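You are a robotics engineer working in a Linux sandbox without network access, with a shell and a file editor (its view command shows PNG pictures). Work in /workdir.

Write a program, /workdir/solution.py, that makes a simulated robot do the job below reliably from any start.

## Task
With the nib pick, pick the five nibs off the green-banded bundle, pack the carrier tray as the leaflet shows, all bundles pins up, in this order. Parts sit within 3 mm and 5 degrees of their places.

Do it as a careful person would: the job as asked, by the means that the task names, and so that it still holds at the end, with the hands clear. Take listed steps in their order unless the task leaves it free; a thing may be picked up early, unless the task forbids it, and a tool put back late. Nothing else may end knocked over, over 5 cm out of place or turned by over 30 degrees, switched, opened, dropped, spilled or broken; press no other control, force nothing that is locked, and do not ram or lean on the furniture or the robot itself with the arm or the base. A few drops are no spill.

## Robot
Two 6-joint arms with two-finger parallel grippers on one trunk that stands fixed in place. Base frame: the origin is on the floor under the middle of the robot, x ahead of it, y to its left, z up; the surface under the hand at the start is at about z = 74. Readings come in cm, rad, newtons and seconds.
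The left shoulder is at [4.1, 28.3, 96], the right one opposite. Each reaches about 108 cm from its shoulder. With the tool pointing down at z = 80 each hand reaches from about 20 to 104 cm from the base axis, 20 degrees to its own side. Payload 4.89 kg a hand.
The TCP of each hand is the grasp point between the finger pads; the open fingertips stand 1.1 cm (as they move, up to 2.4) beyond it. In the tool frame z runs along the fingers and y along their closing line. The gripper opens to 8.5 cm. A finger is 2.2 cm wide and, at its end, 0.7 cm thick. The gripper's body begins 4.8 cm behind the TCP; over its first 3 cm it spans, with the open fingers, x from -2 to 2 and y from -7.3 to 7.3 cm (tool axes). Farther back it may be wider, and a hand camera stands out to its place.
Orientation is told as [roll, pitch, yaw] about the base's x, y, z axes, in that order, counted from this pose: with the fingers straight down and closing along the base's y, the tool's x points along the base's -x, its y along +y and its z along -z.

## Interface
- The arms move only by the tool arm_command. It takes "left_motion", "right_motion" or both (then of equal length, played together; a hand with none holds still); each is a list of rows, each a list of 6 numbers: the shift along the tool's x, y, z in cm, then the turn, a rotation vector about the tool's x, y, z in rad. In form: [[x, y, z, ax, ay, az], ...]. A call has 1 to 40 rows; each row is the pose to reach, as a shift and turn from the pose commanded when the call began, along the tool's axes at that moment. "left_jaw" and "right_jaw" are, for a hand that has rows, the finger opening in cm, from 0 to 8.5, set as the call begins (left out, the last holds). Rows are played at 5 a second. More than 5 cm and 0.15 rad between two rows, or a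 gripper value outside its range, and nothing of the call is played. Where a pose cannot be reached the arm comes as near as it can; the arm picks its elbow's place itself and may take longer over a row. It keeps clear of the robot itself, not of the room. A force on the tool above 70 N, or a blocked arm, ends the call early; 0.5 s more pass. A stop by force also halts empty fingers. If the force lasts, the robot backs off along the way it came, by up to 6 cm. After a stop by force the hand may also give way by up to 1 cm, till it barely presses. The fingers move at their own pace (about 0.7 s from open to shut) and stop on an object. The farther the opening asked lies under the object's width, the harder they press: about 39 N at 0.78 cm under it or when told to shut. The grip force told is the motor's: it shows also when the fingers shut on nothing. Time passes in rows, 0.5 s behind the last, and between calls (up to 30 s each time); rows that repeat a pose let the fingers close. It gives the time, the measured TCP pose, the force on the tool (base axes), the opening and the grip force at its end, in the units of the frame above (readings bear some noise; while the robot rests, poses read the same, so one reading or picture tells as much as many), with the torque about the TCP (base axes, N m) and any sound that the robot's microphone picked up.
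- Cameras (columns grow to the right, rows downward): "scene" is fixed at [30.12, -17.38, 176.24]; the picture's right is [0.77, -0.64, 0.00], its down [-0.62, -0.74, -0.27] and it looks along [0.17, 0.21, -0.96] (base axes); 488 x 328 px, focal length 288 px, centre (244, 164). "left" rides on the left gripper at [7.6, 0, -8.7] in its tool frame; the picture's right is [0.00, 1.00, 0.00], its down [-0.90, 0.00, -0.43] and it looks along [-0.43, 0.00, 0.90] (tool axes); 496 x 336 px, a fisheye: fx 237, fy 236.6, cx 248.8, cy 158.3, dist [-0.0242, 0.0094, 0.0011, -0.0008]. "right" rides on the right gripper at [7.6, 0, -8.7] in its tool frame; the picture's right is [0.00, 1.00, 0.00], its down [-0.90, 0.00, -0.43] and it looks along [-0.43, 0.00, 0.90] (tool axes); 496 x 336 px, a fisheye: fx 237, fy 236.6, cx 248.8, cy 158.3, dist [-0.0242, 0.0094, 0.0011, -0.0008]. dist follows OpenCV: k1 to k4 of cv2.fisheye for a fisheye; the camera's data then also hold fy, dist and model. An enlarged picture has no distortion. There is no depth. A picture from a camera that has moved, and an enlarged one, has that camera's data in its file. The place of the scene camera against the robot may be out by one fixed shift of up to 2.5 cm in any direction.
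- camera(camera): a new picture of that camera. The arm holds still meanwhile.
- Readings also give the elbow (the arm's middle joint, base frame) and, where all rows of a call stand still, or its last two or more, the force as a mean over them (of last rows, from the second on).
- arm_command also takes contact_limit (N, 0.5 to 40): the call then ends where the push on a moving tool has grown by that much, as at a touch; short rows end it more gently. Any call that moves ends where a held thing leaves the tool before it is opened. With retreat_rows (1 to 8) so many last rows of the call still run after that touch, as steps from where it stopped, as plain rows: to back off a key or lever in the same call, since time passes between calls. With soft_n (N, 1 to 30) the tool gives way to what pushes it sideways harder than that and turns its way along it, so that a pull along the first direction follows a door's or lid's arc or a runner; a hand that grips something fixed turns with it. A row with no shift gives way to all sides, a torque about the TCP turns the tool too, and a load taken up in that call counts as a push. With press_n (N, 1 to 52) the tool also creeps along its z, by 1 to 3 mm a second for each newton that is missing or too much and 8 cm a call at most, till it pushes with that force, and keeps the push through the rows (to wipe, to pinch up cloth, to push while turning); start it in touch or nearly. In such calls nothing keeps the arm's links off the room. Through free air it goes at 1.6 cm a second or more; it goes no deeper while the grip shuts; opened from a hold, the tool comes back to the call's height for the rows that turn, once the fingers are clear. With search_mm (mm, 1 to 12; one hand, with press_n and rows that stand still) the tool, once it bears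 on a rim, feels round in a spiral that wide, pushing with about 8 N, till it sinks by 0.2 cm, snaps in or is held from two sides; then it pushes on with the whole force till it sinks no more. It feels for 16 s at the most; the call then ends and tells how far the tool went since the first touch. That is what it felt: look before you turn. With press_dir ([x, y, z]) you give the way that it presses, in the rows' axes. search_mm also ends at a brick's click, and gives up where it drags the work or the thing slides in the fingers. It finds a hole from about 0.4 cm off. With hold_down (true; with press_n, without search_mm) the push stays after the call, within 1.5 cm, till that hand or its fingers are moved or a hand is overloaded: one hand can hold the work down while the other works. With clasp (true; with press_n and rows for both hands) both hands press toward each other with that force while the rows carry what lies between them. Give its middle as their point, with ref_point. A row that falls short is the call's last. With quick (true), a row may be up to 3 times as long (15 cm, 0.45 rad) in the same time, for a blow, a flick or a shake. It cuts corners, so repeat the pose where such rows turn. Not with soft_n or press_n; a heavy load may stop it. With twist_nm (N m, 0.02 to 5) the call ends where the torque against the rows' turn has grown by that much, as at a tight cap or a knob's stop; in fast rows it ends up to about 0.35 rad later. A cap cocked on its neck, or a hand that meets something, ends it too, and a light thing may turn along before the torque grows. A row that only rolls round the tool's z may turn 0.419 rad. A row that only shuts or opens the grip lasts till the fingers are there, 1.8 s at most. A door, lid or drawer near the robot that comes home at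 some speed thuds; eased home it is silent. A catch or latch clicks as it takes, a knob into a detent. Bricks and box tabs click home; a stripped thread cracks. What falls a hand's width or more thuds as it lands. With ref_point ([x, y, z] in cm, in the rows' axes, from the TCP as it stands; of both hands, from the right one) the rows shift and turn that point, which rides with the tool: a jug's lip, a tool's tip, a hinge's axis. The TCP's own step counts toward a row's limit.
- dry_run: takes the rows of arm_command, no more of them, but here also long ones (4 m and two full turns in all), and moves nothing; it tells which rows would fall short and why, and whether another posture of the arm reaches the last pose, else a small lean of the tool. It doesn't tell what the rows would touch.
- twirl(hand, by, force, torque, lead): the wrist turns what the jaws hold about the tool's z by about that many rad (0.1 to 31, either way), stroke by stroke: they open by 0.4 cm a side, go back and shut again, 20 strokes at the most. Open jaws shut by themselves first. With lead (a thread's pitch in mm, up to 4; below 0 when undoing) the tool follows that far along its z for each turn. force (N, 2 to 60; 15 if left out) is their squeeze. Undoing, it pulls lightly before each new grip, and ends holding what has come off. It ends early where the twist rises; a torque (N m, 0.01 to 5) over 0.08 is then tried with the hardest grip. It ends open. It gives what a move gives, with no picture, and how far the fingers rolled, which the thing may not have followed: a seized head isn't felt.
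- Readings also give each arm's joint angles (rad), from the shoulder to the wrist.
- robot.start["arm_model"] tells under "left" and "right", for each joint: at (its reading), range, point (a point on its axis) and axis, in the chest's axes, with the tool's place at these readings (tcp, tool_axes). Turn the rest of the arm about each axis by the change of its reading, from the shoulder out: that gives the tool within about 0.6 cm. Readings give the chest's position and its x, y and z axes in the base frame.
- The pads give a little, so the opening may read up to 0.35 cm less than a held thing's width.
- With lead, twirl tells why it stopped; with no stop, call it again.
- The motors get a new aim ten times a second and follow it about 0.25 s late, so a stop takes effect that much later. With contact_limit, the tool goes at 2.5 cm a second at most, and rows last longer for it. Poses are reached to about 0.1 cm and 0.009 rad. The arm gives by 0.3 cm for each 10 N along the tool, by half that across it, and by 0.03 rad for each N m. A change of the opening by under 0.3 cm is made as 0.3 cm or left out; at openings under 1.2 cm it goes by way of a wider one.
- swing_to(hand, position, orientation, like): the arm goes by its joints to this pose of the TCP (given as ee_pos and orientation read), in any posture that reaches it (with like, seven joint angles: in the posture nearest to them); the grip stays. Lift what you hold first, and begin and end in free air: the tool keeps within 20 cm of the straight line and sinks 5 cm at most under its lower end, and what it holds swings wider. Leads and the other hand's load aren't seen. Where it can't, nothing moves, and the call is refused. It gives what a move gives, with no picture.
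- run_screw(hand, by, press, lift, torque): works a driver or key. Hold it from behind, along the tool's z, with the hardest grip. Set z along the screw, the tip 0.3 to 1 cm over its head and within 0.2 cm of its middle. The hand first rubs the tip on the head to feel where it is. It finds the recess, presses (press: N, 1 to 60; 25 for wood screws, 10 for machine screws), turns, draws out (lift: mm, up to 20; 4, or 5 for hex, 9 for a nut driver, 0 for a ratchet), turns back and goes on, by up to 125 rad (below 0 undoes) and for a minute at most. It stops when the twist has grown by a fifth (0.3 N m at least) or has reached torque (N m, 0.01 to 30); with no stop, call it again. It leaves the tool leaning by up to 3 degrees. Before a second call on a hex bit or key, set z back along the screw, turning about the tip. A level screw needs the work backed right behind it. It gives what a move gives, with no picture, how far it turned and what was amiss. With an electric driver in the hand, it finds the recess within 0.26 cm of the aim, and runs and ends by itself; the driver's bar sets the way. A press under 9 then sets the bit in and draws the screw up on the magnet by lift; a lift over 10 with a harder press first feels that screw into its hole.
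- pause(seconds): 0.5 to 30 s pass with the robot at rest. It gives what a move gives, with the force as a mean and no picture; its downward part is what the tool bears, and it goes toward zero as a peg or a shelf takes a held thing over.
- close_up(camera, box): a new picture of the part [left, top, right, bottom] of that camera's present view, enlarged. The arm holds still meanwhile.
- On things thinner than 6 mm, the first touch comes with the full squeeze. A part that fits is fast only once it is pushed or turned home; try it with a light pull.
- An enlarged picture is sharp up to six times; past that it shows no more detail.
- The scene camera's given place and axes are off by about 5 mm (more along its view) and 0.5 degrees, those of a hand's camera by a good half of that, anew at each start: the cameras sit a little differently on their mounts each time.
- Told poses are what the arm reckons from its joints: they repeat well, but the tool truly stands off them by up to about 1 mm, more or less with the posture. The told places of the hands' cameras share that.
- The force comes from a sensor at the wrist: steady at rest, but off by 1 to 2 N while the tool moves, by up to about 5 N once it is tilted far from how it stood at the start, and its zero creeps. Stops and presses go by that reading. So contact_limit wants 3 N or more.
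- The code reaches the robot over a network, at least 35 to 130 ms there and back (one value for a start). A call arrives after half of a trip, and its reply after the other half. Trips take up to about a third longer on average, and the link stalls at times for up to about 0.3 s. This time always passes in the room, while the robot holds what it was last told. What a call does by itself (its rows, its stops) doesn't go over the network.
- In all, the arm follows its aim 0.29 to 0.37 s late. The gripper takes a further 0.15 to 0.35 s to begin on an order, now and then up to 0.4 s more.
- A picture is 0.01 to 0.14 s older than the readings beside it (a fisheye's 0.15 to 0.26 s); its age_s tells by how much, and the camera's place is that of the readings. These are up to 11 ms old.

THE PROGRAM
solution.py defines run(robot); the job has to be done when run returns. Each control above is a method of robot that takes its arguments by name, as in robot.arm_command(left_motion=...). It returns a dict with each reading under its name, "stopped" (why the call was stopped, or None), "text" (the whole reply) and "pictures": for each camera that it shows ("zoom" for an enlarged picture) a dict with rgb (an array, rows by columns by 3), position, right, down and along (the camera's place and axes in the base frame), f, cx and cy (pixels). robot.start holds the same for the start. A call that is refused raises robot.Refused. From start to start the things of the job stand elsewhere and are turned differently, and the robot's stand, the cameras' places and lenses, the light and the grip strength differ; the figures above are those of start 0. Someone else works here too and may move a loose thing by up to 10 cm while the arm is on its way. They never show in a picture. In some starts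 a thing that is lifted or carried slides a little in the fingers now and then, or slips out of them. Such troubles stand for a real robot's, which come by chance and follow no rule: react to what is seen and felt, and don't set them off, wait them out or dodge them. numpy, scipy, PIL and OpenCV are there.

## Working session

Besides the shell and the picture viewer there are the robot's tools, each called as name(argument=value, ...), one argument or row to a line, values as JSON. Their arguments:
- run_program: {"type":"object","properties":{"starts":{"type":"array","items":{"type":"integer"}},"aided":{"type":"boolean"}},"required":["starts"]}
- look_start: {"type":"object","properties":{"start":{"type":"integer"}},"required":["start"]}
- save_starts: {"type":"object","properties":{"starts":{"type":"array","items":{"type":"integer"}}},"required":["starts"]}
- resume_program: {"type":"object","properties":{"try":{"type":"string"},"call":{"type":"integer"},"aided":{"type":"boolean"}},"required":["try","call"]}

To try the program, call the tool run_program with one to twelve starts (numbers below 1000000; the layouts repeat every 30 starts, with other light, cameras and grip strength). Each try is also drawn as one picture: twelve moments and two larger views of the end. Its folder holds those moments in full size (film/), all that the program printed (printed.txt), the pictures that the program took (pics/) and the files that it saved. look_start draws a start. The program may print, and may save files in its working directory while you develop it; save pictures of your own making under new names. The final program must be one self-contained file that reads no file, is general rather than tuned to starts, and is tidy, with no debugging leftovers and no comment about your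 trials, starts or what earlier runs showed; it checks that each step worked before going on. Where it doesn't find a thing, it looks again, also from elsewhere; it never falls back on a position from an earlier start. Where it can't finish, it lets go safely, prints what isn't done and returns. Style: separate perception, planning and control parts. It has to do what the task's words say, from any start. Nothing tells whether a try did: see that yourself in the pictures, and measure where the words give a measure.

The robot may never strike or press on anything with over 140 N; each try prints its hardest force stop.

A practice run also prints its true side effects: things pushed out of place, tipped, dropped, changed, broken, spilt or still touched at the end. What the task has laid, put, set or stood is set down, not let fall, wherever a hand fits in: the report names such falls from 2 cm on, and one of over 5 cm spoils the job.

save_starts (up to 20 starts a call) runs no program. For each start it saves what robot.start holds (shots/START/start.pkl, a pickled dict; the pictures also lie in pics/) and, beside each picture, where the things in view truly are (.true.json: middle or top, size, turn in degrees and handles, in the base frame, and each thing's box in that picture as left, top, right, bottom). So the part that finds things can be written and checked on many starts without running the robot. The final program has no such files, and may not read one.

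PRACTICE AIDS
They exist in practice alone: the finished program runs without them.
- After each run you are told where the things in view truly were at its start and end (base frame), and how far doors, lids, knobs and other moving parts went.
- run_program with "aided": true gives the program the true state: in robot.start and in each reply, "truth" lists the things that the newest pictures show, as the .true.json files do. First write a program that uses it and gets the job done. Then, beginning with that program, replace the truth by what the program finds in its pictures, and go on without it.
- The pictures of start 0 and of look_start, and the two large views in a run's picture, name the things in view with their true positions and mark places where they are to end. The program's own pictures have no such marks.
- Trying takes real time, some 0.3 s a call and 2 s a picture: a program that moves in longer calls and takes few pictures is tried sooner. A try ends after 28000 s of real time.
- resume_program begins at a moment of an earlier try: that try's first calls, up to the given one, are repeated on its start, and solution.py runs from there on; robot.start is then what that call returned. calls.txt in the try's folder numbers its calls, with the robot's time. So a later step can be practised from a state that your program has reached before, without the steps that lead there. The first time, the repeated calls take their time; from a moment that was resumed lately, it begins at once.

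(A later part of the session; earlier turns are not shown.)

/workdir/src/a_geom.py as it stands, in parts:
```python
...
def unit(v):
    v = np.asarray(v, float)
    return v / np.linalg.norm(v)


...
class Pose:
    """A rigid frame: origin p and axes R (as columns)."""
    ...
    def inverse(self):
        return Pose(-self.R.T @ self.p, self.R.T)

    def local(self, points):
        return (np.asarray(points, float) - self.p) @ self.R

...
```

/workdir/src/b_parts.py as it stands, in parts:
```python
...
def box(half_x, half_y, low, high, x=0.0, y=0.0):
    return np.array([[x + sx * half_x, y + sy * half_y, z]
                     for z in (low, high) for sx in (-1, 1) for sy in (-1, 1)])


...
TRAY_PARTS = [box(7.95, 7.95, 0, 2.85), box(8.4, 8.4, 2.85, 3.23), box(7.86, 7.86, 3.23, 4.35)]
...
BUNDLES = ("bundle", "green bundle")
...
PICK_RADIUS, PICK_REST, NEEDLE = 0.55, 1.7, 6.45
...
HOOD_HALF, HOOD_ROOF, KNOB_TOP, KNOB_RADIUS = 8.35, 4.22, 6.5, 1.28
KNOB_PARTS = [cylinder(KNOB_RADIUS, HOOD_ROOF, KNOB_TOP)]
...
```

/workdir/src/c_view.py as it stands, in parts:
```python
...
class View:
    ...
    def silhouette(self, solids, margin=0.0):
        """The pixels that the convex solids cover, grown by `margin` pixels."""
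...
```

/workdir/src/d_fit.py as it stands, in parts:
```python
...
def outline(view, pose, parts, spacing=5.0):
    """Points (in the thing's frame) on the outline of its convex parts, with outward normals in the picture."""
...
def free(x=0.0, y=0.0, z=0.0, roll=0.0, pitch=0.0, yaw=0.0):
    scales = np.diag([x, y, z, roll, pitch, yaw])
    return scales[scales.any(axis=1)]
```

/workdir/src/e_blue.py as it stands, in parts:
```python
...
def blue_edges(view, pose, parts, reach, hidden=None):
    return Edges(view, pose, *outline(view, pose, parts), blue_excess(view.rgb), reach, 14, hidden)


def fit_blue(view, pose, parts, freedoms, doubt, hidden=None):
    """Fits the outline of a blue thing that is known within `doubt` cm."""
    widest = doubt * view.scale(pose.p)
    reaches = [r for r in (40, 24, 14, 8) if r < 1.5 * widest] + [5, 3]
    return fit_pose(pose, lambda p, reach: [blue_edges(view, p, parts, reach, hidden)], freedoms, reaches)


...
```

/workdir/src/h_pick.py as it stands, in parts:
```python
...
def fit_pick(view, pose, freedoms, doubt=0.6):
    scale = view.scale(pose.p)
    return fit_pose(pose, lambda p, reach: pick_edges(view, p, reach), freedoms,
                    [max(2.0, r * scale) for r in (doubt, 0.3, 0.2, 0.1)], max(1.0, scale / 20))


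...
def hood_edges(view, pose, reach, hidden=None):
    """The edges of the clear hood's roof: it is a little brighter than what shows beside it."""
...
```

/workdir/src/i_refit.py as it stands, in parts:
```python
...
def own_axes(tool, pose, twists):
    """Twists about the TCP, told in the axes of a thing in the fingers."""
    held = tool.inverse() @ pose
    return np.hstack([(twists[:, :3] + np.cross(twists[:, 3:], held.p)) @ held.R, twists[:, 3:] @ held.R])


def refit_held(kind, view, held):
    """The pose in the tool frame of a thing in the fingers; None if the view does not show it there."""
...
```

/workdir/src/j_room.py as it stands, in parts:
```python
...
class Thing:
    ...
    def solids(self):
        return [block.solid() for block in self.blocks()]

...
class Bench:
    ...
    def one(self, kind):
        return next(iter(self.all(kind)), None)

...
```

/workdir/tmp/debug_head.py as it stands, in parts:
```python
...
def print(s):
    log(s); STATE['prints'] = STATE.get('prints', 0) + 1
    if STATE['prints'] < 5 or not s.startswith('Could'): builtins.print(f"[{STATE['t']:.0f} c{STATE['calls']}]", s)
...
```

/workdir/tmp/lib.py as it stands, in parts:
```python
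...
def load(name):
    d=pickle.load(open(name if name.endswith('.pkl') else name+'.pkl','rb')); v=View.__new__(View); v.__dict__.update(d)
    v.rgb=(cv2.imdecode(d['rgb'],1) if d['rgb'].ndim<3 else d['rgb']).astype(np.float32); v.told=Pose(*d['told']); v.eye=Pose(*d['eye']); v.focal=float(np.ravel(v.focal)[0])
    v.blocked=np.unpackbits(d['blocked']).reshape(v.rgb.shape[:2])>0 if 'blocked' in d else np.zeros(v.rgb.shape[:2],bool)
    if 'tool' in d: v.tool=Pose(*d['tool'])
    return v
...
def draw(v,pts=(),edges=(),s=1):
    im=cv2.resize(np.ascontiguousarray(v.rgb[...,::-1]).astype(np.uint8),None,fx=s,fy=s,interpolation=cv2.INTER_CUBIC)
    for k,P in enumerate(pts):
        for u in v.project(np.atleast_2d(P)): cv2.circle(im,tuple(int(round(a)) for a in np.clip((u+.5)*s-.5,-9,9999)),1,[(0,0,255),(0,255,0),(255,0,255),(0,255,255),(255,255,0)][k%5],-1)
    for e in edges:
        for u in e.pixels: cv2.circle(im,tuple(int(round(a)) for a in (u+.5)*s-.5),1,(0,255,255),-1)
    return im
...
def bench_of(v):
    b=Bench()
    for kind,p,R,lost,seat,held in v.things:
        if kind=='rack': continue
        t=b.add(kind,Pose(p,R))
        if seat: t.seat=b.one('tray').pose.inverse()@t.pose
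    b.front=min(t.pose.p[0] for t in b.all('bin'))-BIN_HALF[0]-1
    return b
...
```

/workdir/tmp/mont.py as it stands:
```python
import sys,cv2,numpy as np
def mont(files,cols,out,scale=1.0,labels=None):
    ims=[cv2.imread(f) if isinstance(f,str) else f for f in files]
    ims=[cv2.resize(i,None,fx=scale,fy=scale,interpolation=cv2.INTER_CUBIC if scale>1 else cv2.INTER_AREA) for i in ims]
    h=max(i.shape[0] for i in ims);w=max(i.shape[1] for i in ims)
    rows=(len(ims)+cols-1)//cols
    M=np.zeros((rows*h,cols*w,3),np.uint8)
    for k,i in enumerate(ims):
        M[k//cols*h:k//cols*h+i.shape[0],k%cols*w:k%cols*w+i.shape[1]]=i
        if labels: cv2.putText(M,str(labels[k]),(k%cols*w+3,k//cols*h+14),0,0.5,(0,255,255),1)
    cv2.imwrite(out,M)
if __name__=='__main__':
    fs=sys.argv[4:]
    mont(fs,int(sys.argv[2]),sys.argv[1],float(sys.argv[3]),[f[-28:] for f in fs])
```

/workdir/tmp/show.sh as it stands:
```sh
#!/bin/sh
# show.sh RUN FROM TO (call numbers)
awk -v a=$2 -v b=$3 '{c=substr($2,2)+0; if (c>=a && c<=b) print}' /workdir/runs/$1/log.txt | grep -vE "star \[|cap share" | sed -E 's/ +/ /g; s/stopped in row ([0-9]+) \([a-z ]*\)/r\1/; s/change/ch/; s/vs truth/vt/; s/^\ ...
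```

```bash
cd /workdir && cat > tmp/f3.py <<'E'
from lib import *
ims=[]
for n in (97,98):
    v=load(f'runs/020_start7/v{n:03d}'); b=bench_of(v); tr=b.one('tray')
    loads=[t for t,x in zip(b.things,[x for x in v.things if x[0]!='rack']) if x[5]]
    hid=v.silhouette([s for o in b.things if o is not tr and (o in loads or o.seat and o.kind in BUNDLES) for s in o.solids()],3)
    p,s=fit_blue(v,tr.pose,TRAY_PARTS,free(x=.5,y=.5,yaw=.05),.8,hid); print(tr.pose.p,p.p,s)
    e=blue_edges(v,p,TRAY_PARTS,5,hid)
    ims.append(draw(v,[tr.pose(outline(v,tr.pose,TRAY_PARTS)[0])],[e],1.5))
cv2.imwrite('tmp/o.png',np.hstack(ims))
E
python3 tmp/f3.py; grep -h "seen tray" runs/020*/log.txt | awk -F'vs truth' '{print $2}' | tr -d '[]' | awk 'NF>2 {e=sqrt($1*$1+$2*$2); n++; if (e>0.25) b++; if (e>0.15) c++} END {print n,c,b}'; for d in runs/020*; do echo $d $(grep -h "seen tray" $d/log.txt | awk -F'vs truth' '{print $2}' | tr -d '[]' | awk 'NF>2 {e=sqrt($1*$1+$2*$2); if (e>0.2) printf "%.2f ", e}'); done
```

```text
[78.557 -2.284 74.058] [78.628 -2.274 74.058] 0.7142857142857143
[78.628 -2.274 74.058] [79.132 -2.268 74.058] 0.811965811965812
329 23 14
runs/020_start10
runs/020_start13
runs/020_start17
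runs/020_start18
runs/020_start19
runs/020_start24
runs/020_start26
runs/020_start28
runs/020_start3
runs/020_start6
runs/020_start7 0.53 0.49 0.50 0.52 0.50 0.52 0.53 0.50 0.51 0.54 0.51 0.51 0.50 0.49
runs/020_start8
```

View /workdir/tmp/o.png

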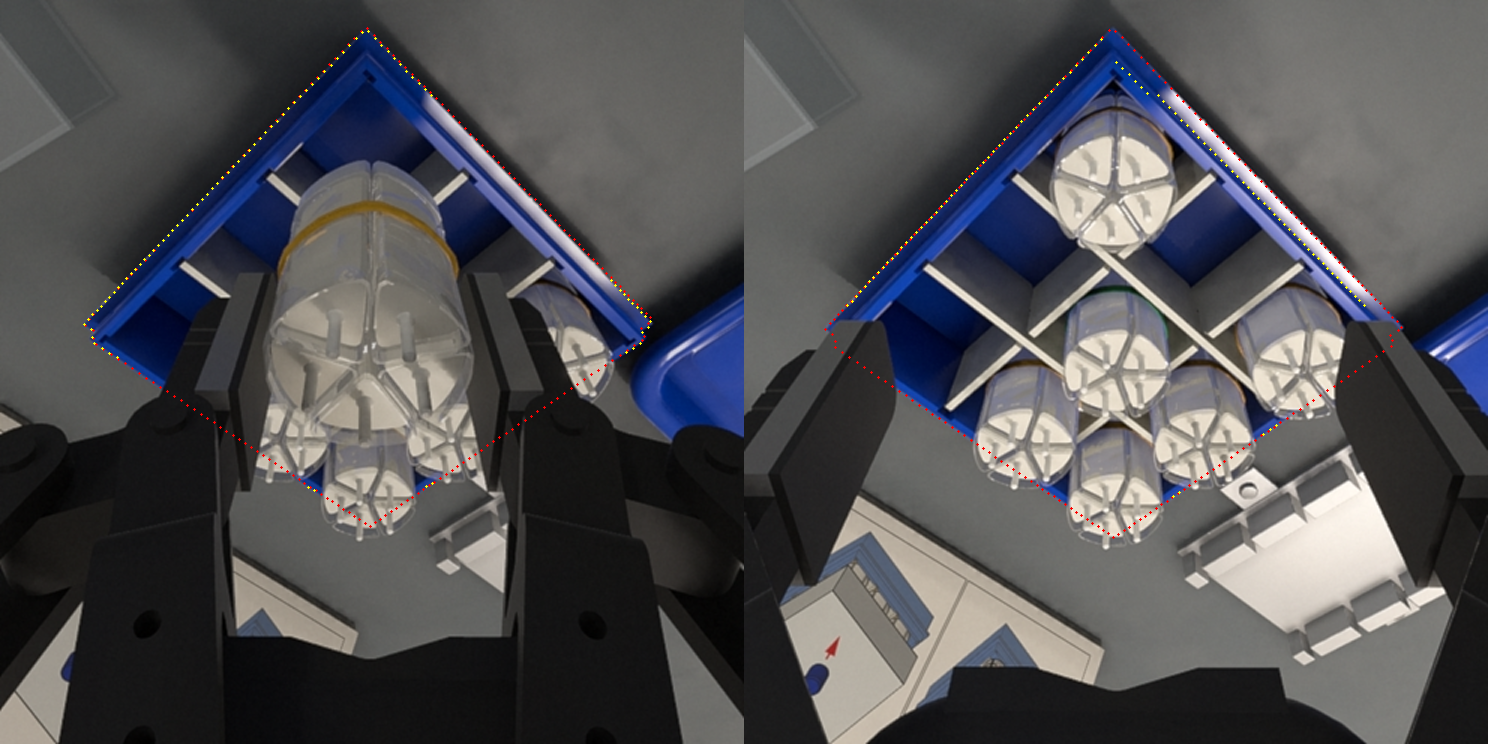

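```bash
cd /workdir && grep -h "seen hood" runs/020*/log.txt | sed -E 's/ +/ /g; s/.*change/ch/' | cut -c1-120; cat > tmp/f4.py <<'E'
from lib import *
ims=[]
for n in (124,125):
    v=load(f'runs/020_start17/v{n:03d}'); b=bench_of(v); h=b.one('hood')
    if n==124:
        p,s=fit_blue(v,h.pose,KNOB_PARTS,free(x=.5,y=.5),.7); e=[blue_edges(v,p,KNOB_PARTS,5),hood_edges(v,h.pose,5)]
        ims.append(draw(v,[h.pose(outline(v,h.pose,KNOB_PARTS)[0])],e,1.5))
    else:
        p=v.tool@refit_held('hood',v,Pose(*v.held)); e=hood_edges(v,p,5)
        ims.append(draw(v,[p(box(HOOD_HALF,HOOD_HALF,0,HOOD_ROOF))],[e],1.5))
cv2.imwrite('tmp/o.png',np.hstack(ims))
E
python3 tmp/f4.py
```

```text
ch [-0.02 -0.02 0. ] [ 0. 0. -0.1] vs truth [ 0.07 0.11 -3.2 ] yaw 1.1/91.0 tilt 0.0/0
ch [ 0.09 -0.13 0.02] [-0.1 -0.1 0.3] vs truth [ 0.15 -0.06 -3.2 ] yaw 32.2/122.0 tilt 0.4/0
ch [-0.01 0.01 0. ] [0. 0. 0.1] vs truth [-0.07 -0.01 -3.2 ] yaw 9.5/99.0 tilt 0.0/0
ch [-0.27 -0.04 0.03] [-0.1 3. -0. ] vs truth [-0.25 -0.03 -3.24] yaw 1.7/92.0 tilt 3.0/0
ch [-0.41 -0. 0. ] [ 0. 0. -0.] vs truth [-0.37 -0.04 -3.2 ] yaw 0.5/-90.0 tilt 0.0/0
ch [-0.1 0.04 -0.08] [ 0. -0.5 -0.1] vs truth [-0.41 -0.06 -3.04] yaw 8.4/-82.0 tilt 0.6/0
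ch [-0.03 0.06 0. ] [ 0. 0. -0.1] vs truth [ 0. 0.09 -3.2 ] yaw 81.1/81.0 tilt 0.0/0
ch [ 0.1 -0.13 0.02] [-0. -0.1 0. ] vs truth [ 0.07 -0.11 -3.25] yaw 109.5/109.0 tilt 0.1/0
ch [-0.01 -0.11 0. ] [0. 0. 0.] vs truth [ 0.1 -0.07 -3.2 ] yaw 9.1/-171.0 tilt 0.0/0
ch [ 0.01 -0.13 0.01] [ 0. -0.1 0.1] vs truth [ 0.09 -0.09 -3.29] yaw 18.2/-162.0 tilt 0.1/0
ch [ 0.02 -0.06 0. ] [0. 0. 0.1] vs truth [ 0.06 -0.04 -3.2 ] yaw 26.9/-63.0 tilt 0.0/0
ch [-0.02 -0.02 0.24] [ 0. -0.3 0.1] vs truth [ 0.02 -0.04 -3.03] yaw 0.4/-90.0 tilt 0.5/0
ch [-0.02 0.05 0. ] [ 0. 0. -0.] vs truth [ 0.01 -0.02 -3.2 ] yaw 1.5/-89.0 tilt 0.0/0
ch [-0.01 0.09 -0.02] [-0. -0.1 -0.1] vs truth [ 0.02 0.08 -3.24] yaw -10.6/-101.0 tilt 0.4/0
ch [ 0.03 -0.08 0. ] [0. 0. 0.1] vs truth [ 0.05 -0.04 -3.2 ] yaw 80.9/171.0 tilt 0.0/0
ch [-0.02 -0.16 -0.04] [-0. -0. -0.2] vs truth [-0.03 -0.14 -3.31] yaw 99.1/-171.0 tilt 0.1/0
ch [ 0.05 -0.09 0. ] [0. 0. 0.1] vs truth [ 0.07 -0.1 -3.2 ] yaw 7.4/-173.0 tilt 0.0/0
ch [-0.02 -0.17 0.31] [ 0. -0.6 -0. ] vs truth [ 0.06 -0.21 -2.95] yaw 2.1/-178.0 tilt 0.7/0
ch [0.05 0.09 0. ] [0. 0. 0.] vs truth [ 0.03 -0.04 -3.2 ] yaw 73.6/74.0 tilt 0.0/0
ch [-0.05 -0.12 -0.01] [-0. 0. 0.2] vs truth [-0. -0.2 -3.28] yaw 91.3/91.0 tilt 0.4/0
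ch [-0. 0.01 0. ] [ 0. 0. -0.] vs truth [-0.01 0.02 -3.2 ] yaw 82.7/-97.0 tilt 0.0/0
ch [-0.02 -0.07 0.18] [0.4 0.1 0.1] vs truth [ 0.01 -0.05 -3.1 ] yaw 98.7/-81.0 tilt 0.5/0
refit_held hood 0.76
```

View /workdir/tmp/o.png

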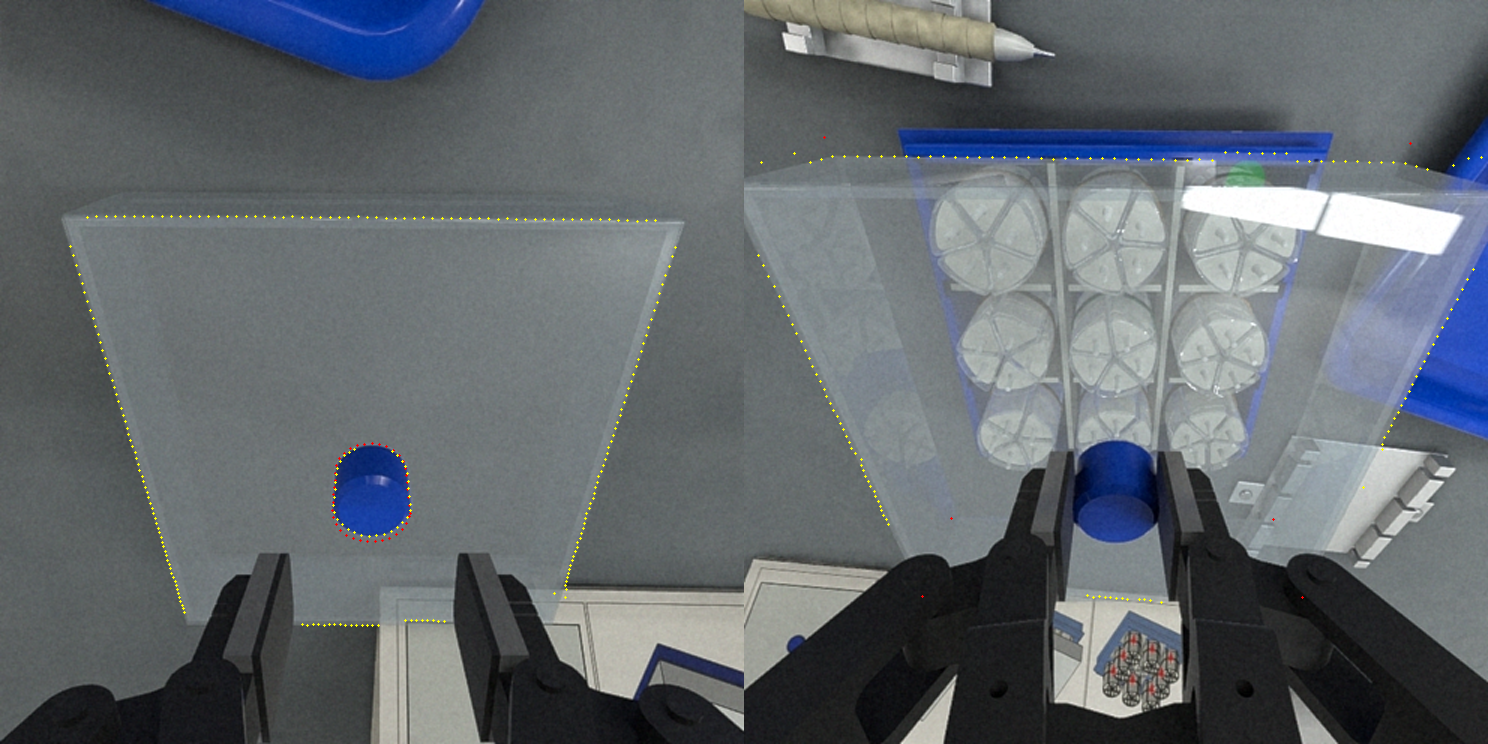

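```bash
cd /workdir && tmp/show.sh 020_start19 200 216 230 | grep -v "refit"; echo; tmp/show.sh 020_start6 218 240 230| grep -v "refit\|inserted"; echo;  tmp/show.sh 020_start10 60 130 | grep -v "refit" | head -50
```

```text
[c203 v52] seen tray [79.42 0.31 74.] ch [-0.03 -0.03 0.] [0. 0. -0.1] vt [-0.08 0.01 -2.2] yaw 1.2/1.0 tilt 0.0/0
[c204 v53] seen divider [79.47 -2.22 76.3] ch [0. -0.03 0.] [0. 0. -0.] vt [0.07 -0.02 0.] yaw -178.8/1.0 tilt 0.0/0
[c204 v53] misfit divider 0.03
[c204 v53] take divider [101.705 26.201 76.1] [100.595 26.54 78.747] [0.237 -0.072 -0.969] 1.85
[c206 v54] seen divider [101.79 25.92 75.9] ch [0.08 -0.28 -0.2] [0. 0. 0.1] vt [-0.01 -0.18 -0.] yaw 73.1/-107.0 tilt 0.0/0
[c208 v54] reply left r11: CONTACT [-0.008 -0.019 -1.329] [0.8 1.1 1.7] 1.88 []
[c209 v54] Could not yet fit the dividers: the fingers met something on their way to the divider.
[c209 v54] at persist:2256 > pack_dividers:2339 > fetch:2022 > take:2006
[c211 v55] looked for divider [101.786 25.925 76.] 0.0 [[97.2, 29.1, 76.1], [101.7, 26.2, 76.0], [93.8, 29.1, 76.1], [79.5, -2.2, 76.3]]
[c211 v55] take divider [101.702 26.154 76.016] [100.592 26.493 78.663] [0.237 -0.072 -0.969] 1.85
[c213 v56] seen divider [101.74 25.94 75.9] ch [0.04 -0.22 -0.12] [0. 0. 0.1] vt [-0.06 -0.16 -0.] yaw 73.1/-107.0 tilt 0.0/0
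[c215 v56] reply left r11: CONTACT [-0.004 -0.015 -1.372] [0. -0.4 2.4] 1.85 []
[c216 v56] Could not yet fit the dividers: the fingers met something on their way to the divider.
[c216 v56] at persist:2256 > pack_dividers:2339 > fetch:2022 > take:2006

[c221 v55] seen tray [79.34 2.27 74.] ch [0.02 -0.06 0.] [0. 0. 0.] vt [0.04 -0.03 -2.2] yaw 2.2/-88.0 tilt 0.0/0
[c222 v56] seen divider [79.43 -0.18 76.3] ch [-0. 0.04 0.] [0. 0. -0.2] vt [0.03 0.02 -0.] yaw 2.0/-178.0 tilt 0.0/0
[c222 v56] misfit divider 0.04
[c222 v56] take divider [100.649 23.578 76.1] [99.832 23.904 78.786] [0.191 -0.165 -0.968] 1.08
[c224 v57] seen divider [100.73 23.46 75.9] ch [0.08 -0.12 -0.2] [0. 0. -0.] vt [0.13 -0.14 0.] yaw 100.9/-79.0 tilt 0.0/0
[c226 v57] reply left r11: CONTACT [-0.028 -0.051 -1.789] [0. -0.7 2.7] 1.09 []
[c227 v57] Could not yet fit the dividers: the fingers met something on their way to the divider.
[c227 v57] at persist:2256 > pack_dividers:2339 > fetch:2022 > take:2006
[c229 v58] looked for divider [100.733 23.46 76.] 0.0 [[93.9, 24.1, 76.1], [97.4, 23.8, 76.1], [100.7, 23.6, 76.1], [79.4, -0.2, 76.3]]
[c229 v58] take divider [100.736 23.622 76.1] [99.919 23.948 78.786] [0.191 -0.165 -0.968] 1.85
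[c231 v59] seen divider [100.78 23.47 75.9] ch [0.04 -0.15 -0.2] [0. 0. -0.1] vt [0.08 -0.13 -0.] yaw 100.9/-79.0 tilt 0.0/1
[c234 v59] gap 0.29
[c237 v60] seen divider [79.21 4.83 81.85] ch [0.08 0.05 -0.01] [0. -0. -0.1] vt [0.01 0.03 -0.15] yaw 2.4/-178.0 tilt 0.3/0
[c238 v61] seen tray [79.33 2.25 74.] ch [-0. -0.03 0.] [0. 0. 0.] vt [0.03 -0.05 -2.2] yaw 2.2/-88.0 tilt 0.0/0
[c240 v61] reply left r29: CONTACT [0.225 -0.018 -0.755] [-0.2 -0.7 -0.1] 0.29 []
[c240 v61] lowered divider -0.11

[c61 v26] seen green bundle [63.95 15.21 76.] ch [0.26 -0.08 0.] [0. 0. 0.] vt [0.35 -0.09 0.] yaw 0.0/171.0 tilt 90.0/90
[c64 v26] gap 4.03
[c66 v26] take pick [62.985 -1.164 75.7] [62.985 -2.164 77.] [0. 0.707 -0.707] 2.59
[c68 v27] seen pick [63. -1.22 75.7] ch [0.02 -0.05 0.] [0. 0. 0.] vt [0. -0.02 0.] yaw 90.0/-90.0 tilt 0.0/0
[c71 v27] gap 1.03
[c78 v29] cap [68.818 6.449 87.589] reliefs [16.8 16.434 16.351 16.027 17.534]
[c79 v30] seen pick [71.87 -1.99 84.98] ch [0.04 0.04 0.] [-0.1 -0.1 -0.3] vt [-0.03 -0.09 -0.02] yaw 89.6/-90.0 tilt 15.3/15
[c88 v30] floor at -0.41 4.6 [0.023 0.03] [-0.335 0.007 -0.285]
[c94 v32] cap [68.814 6.499 87.565] reliefs [0.618 15.635 15.865 14.975 16.54]
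[c95 v33] seen pick [71.8 -1.62 84.97] ch [-0.01 0.09 0.06] [-0. -0.1 0.3] vt [-0. -0.02 -0.03] yaw 89.9/-90.0 tilt 15.3/16
[c103 v33] floor at -0.33 4.3 [0.01 0.024] [-0.323 0.003 -0.242]
[c109 v35] cap [68.855 6.477 87.554] reliefs [0.685 0.606 16.859 16.38 17.611]
[c110 v36] seen pick [71.82 -1.57 84.88] ch [0.02 0.06 -0.] [-0.1 -0.1 0.] vt [0.02 0.03 -0.02] yaw 89.9/-90.0 tilt 15.2/16
[c120 v36] floor at -0.49 5.2 [0.031 -0.018] [-0.371 0.024 -0.337]
[c126 v38] cap [68.845 6.398 87.61] reliefs [0.669 0.753 0.977 15.441 16.82]
[c127 v39] seen pick [71.81 -1.66 84.89] ch [-0.04 0.02 0.03] [-0. -0.1 -0.] vt [0.01 -0.06 -0.01] yaw 89.9/-90.0 tilt 15.2/17
```

```bash
cd /workdir && tmp/show.sh 020_start10 127 345 | grep -E "cap \[|floor at|Could|seen green|looked|set down|seen pick" | cut -c1-150 | awk '!/seen pick/ || NR%4==0'; grep -h "floor at" runs/020*/log.txt | awk '{print FILENAME, $6, $7}' | tr '\n' ';' | cut -c1-900
```

```text
[c138 v39] floor at -0.57 5.5 [0.026 0.017] [-0.32 0.003 -0.469]
[c144 v41] cap [68.859 6.447 87.579] reliefs [0.483 0.642 1.069 15.809 17.238]
[c145 v42] seen pick [71.84 -1.69 84.96] ch [0. 0.03 0.02] [0. -0.1 0.1] vt [0.04 0.01 0.06] yaw 89.9/-90.0 tilt 15.2/18
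[c155 v42] floor at -0.49 3.5 [-0.003 0.01] [-0.312 0.058 -0.414]
[c161 v44] cap [68.873 6.47 87.574] reliefs [0.492 0.681 1.118 16.922 16.68]
[c173 v45] floor at -0.57 4.4 [-0.031 -0.008] [-0.388 -0.018 -0.479]
[c179 v47] cap [68.853 6.418 87.615] reliefs [0.539 0.629 0.863 15.221 16.556]
[c192 v48] floor at -0.65 4.9 [-0.038 -0.043] [-0.4 -0.017 -0.502]
[c198 v50] cap [68.861 6.457 87.583] reliefs [0.726 0.838 1.013 14.917 16.28]
[c211 v51] floor at -0.65 4.7 [0.019 -0.006] [-0.312 0.032 -0.562]
[c217 v53] cap [68.853 6.401 87.623] reliefs [0.668 0.496 0.949 16.275 16.017]
[c218 v54] seen pick [71.85 -1.65 84.94] ch [-0.02 0.02 0.02] [0. -0.1 -0.1] vt [-0.05 0.05 0.04] yaw 89.7/-90.0 tilt 15.2/20
[c230 v54] floor at -0.65 2.9 [0.016 0.052] [-0.336 -0.019 -0.601]
[c236 v56] cap [68.858 6.446 87.592] reliefs [0.559 0.859 1.019 16.537 17.092]
[c249 v57] floor at -0.65 2.7 [-0.056 -0.033] [-0.383 -0.025 -0.572]
[c255 v59] cap [68.867 6.465 87.576] reliefs [0.505 0.739 1.115 16.3 16.343]
[c268 v60] floor at -0.65 3.6 [-0.024 0.01] [-0.403 -0.063 -0.579]
[c274 v62] cap [68.86 6.498 87.569] reliefs [0.59 0.64 1.139 16.478 16.831]
[c276 v62] Could not yet pick the nibs off the green bundle: a nib does not come off.
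[c278 v62] set down pick [62.985 -1.164 75.7] 0.69
[c286 v62] set down green bundle [68.815 13.976 74.] -0.37
[c293 v63] seen green bundle [68.84 13.92 77.39] ch [0.06 -0.03 0.] [-0. -0. -107.] vt [0.14 -0.08 -0.01] yaw 42.9/-29.0 tilt 0.0/0
[c298 v63] Could not yet pick the nibs off the green bundle: the green bundle slipped out of the left hand.
[c301 v64] looked for green bundle [68.724 15.079 76.] 0.0 [[63.7, 13.2, 76.0]]
[c304 v65] seen green bundle [63.21 13.1 76.] ch [-0.07 -0.04 0.] [0.4 0. 0.] vt [0.01 -0.1 0.1] yaw 0.0/-85.0 tilt 90.0/90
[c313 v66] seen pick [63.06 -1.07 75.7] ch [0.05 0.03 0.] [0. 0. 0.2] vt [0.06 -0.07 0.] yaw 90.1/-90.0 tilt 0.0/0
[c323 v68] cap [68.909 6.159 87.607] reliefs [0.733 0.7 16.402 16.577 0.637]
[c331 v69] floor at -0.25 4.2 [-0.215 -0.158] [-0.377 0.008 -0.156]
[c337 v71] cap [68.802 6.18 87.617] reliefs [0.561 0.726 0.678 16.106 0.899]
[c345 v72] floor at -0.25 4.0 [-0.2 -0.168] [-0.332 0.017 -0.17]
- -0.41 4.6;- -0.33 4.3;- -0.49 5.2;- -0.57 5.5;- -0.49 3.5;- -0.57 4.4;- -0.65 4.9;- -0.65 4.7;- -0.65 2.9;- -0.65 2.7;- -0.65 3.6;- -0.25 4.2;- -0.25 4.0;- -0.25 3.9;- -0.41 4.3;- -0.49 5.0;- -0.33 4.4;- -0.41 4.2;- -0.17 4.0;- -0.41 4.4;- -0.33 5.0;- -0.41 3.5;- -0.41 4.4;- -0.41 4.3;- -0.41 5.4;- -0.41 5.6;- -0.49 4.1;- -0.41 5.1;- -0.41 4.5;- -0.41 4.1;- -0.33 4.3;- -0.33 4.2;- -0.41 4.4;- -0.33 4.9;- -0.41 5.0;- -0.33 4.2;- -0.01 4.6;- -0.33 5.0;- -0.41 4.6;- -0.33 3.6;- -0.33 4.5;- -0.49 5.0;- -0.33 4.1;- -0.33 5.1;- -0.41 3.8;- -0.57 5.3;- -0.57 4.2;- -0.57 3.7;- -0.41 3.7;- -0.33 3.8;- -0.49 4.2;- -0.33 3.9;- -0.49 4.9;- -0.33 3.6;- -0.33 5.1;- -0.41 4.7;- -0.41 3.9;- -0.49 3.7;- -0.25 3.6;- -0.25 3.8;- -0.33 4.7;- -0.09 4.5;- -0.41 3.6;- -0.33 4.7;- -0.41 5.2;- -0.33 4.2;- -0.33 4.3;- -0.33 4.1;
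```

```bash
cd /workdir && cat > tmp/f5.py <<'E'
from lib import *
import re,sys
log=lambda *a:None
for run in ['020_start10','020_start3','020_start13','020_start26','020_start28']:
    ns=[int(m.group(1)) for m in re.finditer(r'v(\d+)\] refit_held pick',open(f'runs/{run}/log.txt').read())]
    held0=None; out=[]
    for n in ns[:14]:
        v=load(f'runs/{run}/v{n:03d}')
        if held0 is None: held0=Pose(*v.held); H={k:held0 for k in 'ABC'}
        T=[t for t in v.truth if t['name']=='nib pick'][0]; s=f"{T['tilt']}:"
        for k in 'ABC':
            held=H[k]; pose=v.tool@held
            sight=unit(held([NEEDLE,0,0])-v.tool.local(v.eye.p)); c=held([-0.1,0,0])
            piv=np.r_[np.cross(c,[0,.04,0]),0,.04,0]; acr=np.r_[np.cross(sight,[0,.2,0]),0,0,0]; ax=np.r_[held.R[:,0]*.1,0,0,0]
            tw={'A':[piv],'B':[piv,ax],'C':[piv,ax,acr]}[k]+[np.array([0,.05,0,0,0,0])]
            p,sh=fit_pick(v,pose,np.vstack([own_axes(v.tool,pose,np.array(tw)),free(yaw=.004)]))
            H[k]=v.tool.inverse()@p
            s+=f" {np.degrees(np.arcsin(p.R[2,0])):.1f}({np.linalg.norm(p.p-T['centre']):.2f},{sh:.2f})"
        out.append(s)
    print(run); print('\n'.join(out[::2]+out[-1:]))
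E
python3 tmp/f5.py
```

```text
020_start10
15: 14.5(0.08,1.00) 14.8(0.09,1.00) 14.8(0.10,1.00)
16: 15.4(0.04,1.00) 15.3(0.04,1.00) 15.3(0.04,1.00)
18: 17.3(0.06,1.00) 17.3(0.06,1.00) 17.4(0.05,1.00)
18: 17.7(0.08,0.99) 17.7(0.08,0.99) 17.7(0.08,0.99)
20: 19.0(0.06,1.00) 19.1(0.06,1.00) 19.3(0.08,1.00)
20: 19.4(0.06,1.00) 19.4(0.06,1.00) 19.2(0.09,1.00)
15: 19.2(0.33,0.92) 15.8(0.25,1.00) 14.8(0.12,1.00)
15: 19.4(0.23,0.92) 15.9(0.20,1.00) 15.4(0.12,1.00)
020_start3
15: 15.5(0.12,0.95) 15.8(0.12,0.95) 10.7(0.97,0.84)
15: 15.8(0.06,0.97) 15.6(0.06,0.96) -1.7(4.19,0.64)
15: 16.0(0.09,0.97) 15.9(0.11,0.96) -4.7(4.72,0.60)
16: 16.3(0.10,0.97) 15.8(0.08,0.97) -12.0(6.51,0.68)
020_start13
15: 15.3(0.13,1.00) 14.8(0.13,1.00) 14.2(0.14,1.00)
15: 15.4(0.14,1.00) 15.3(0.14,1.00) 14.3(0.18,1.00)
15: 15.6(0.10,1.00) 15.3(0.10,1.00) 14.5(0.13,1.00)
15: 15.4(0.13,1.00) 14.7(0.11,1.00) 15.8(0.21,1.00)
020_start26
15: 16.3(0.03,1.00) 14.5(0.05,1.00) 14.0(0.11,1.00)
15: 16.5(0.07,1.00) 14.7(0.03,1.00) 14.5(0.01,1.00)
16: 16.8(0.13,1.00) 14.9(0.08,1.00) 14.8(0.07,1.00)
16: 16.9(0.12,1.00) 15.0(0.06,1.00) 15.4(0.12,1.00)
020_start28
15: 16.0(0.12,1.00) 15.8(0.11,1.00) 14.1(0.28,1.00)
16: 16.8(0.08,1.00) 16.7(0.08,1.00) 14.8(0.28,1.00)
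17: 17.8(0.07,1.00) 17.9(0.08,1.00) 16.4(0.33,1.00)
18: 18.3(0.04,1.00) 18.1(0.04,1.00) 17.8(0.02,1.00)
```

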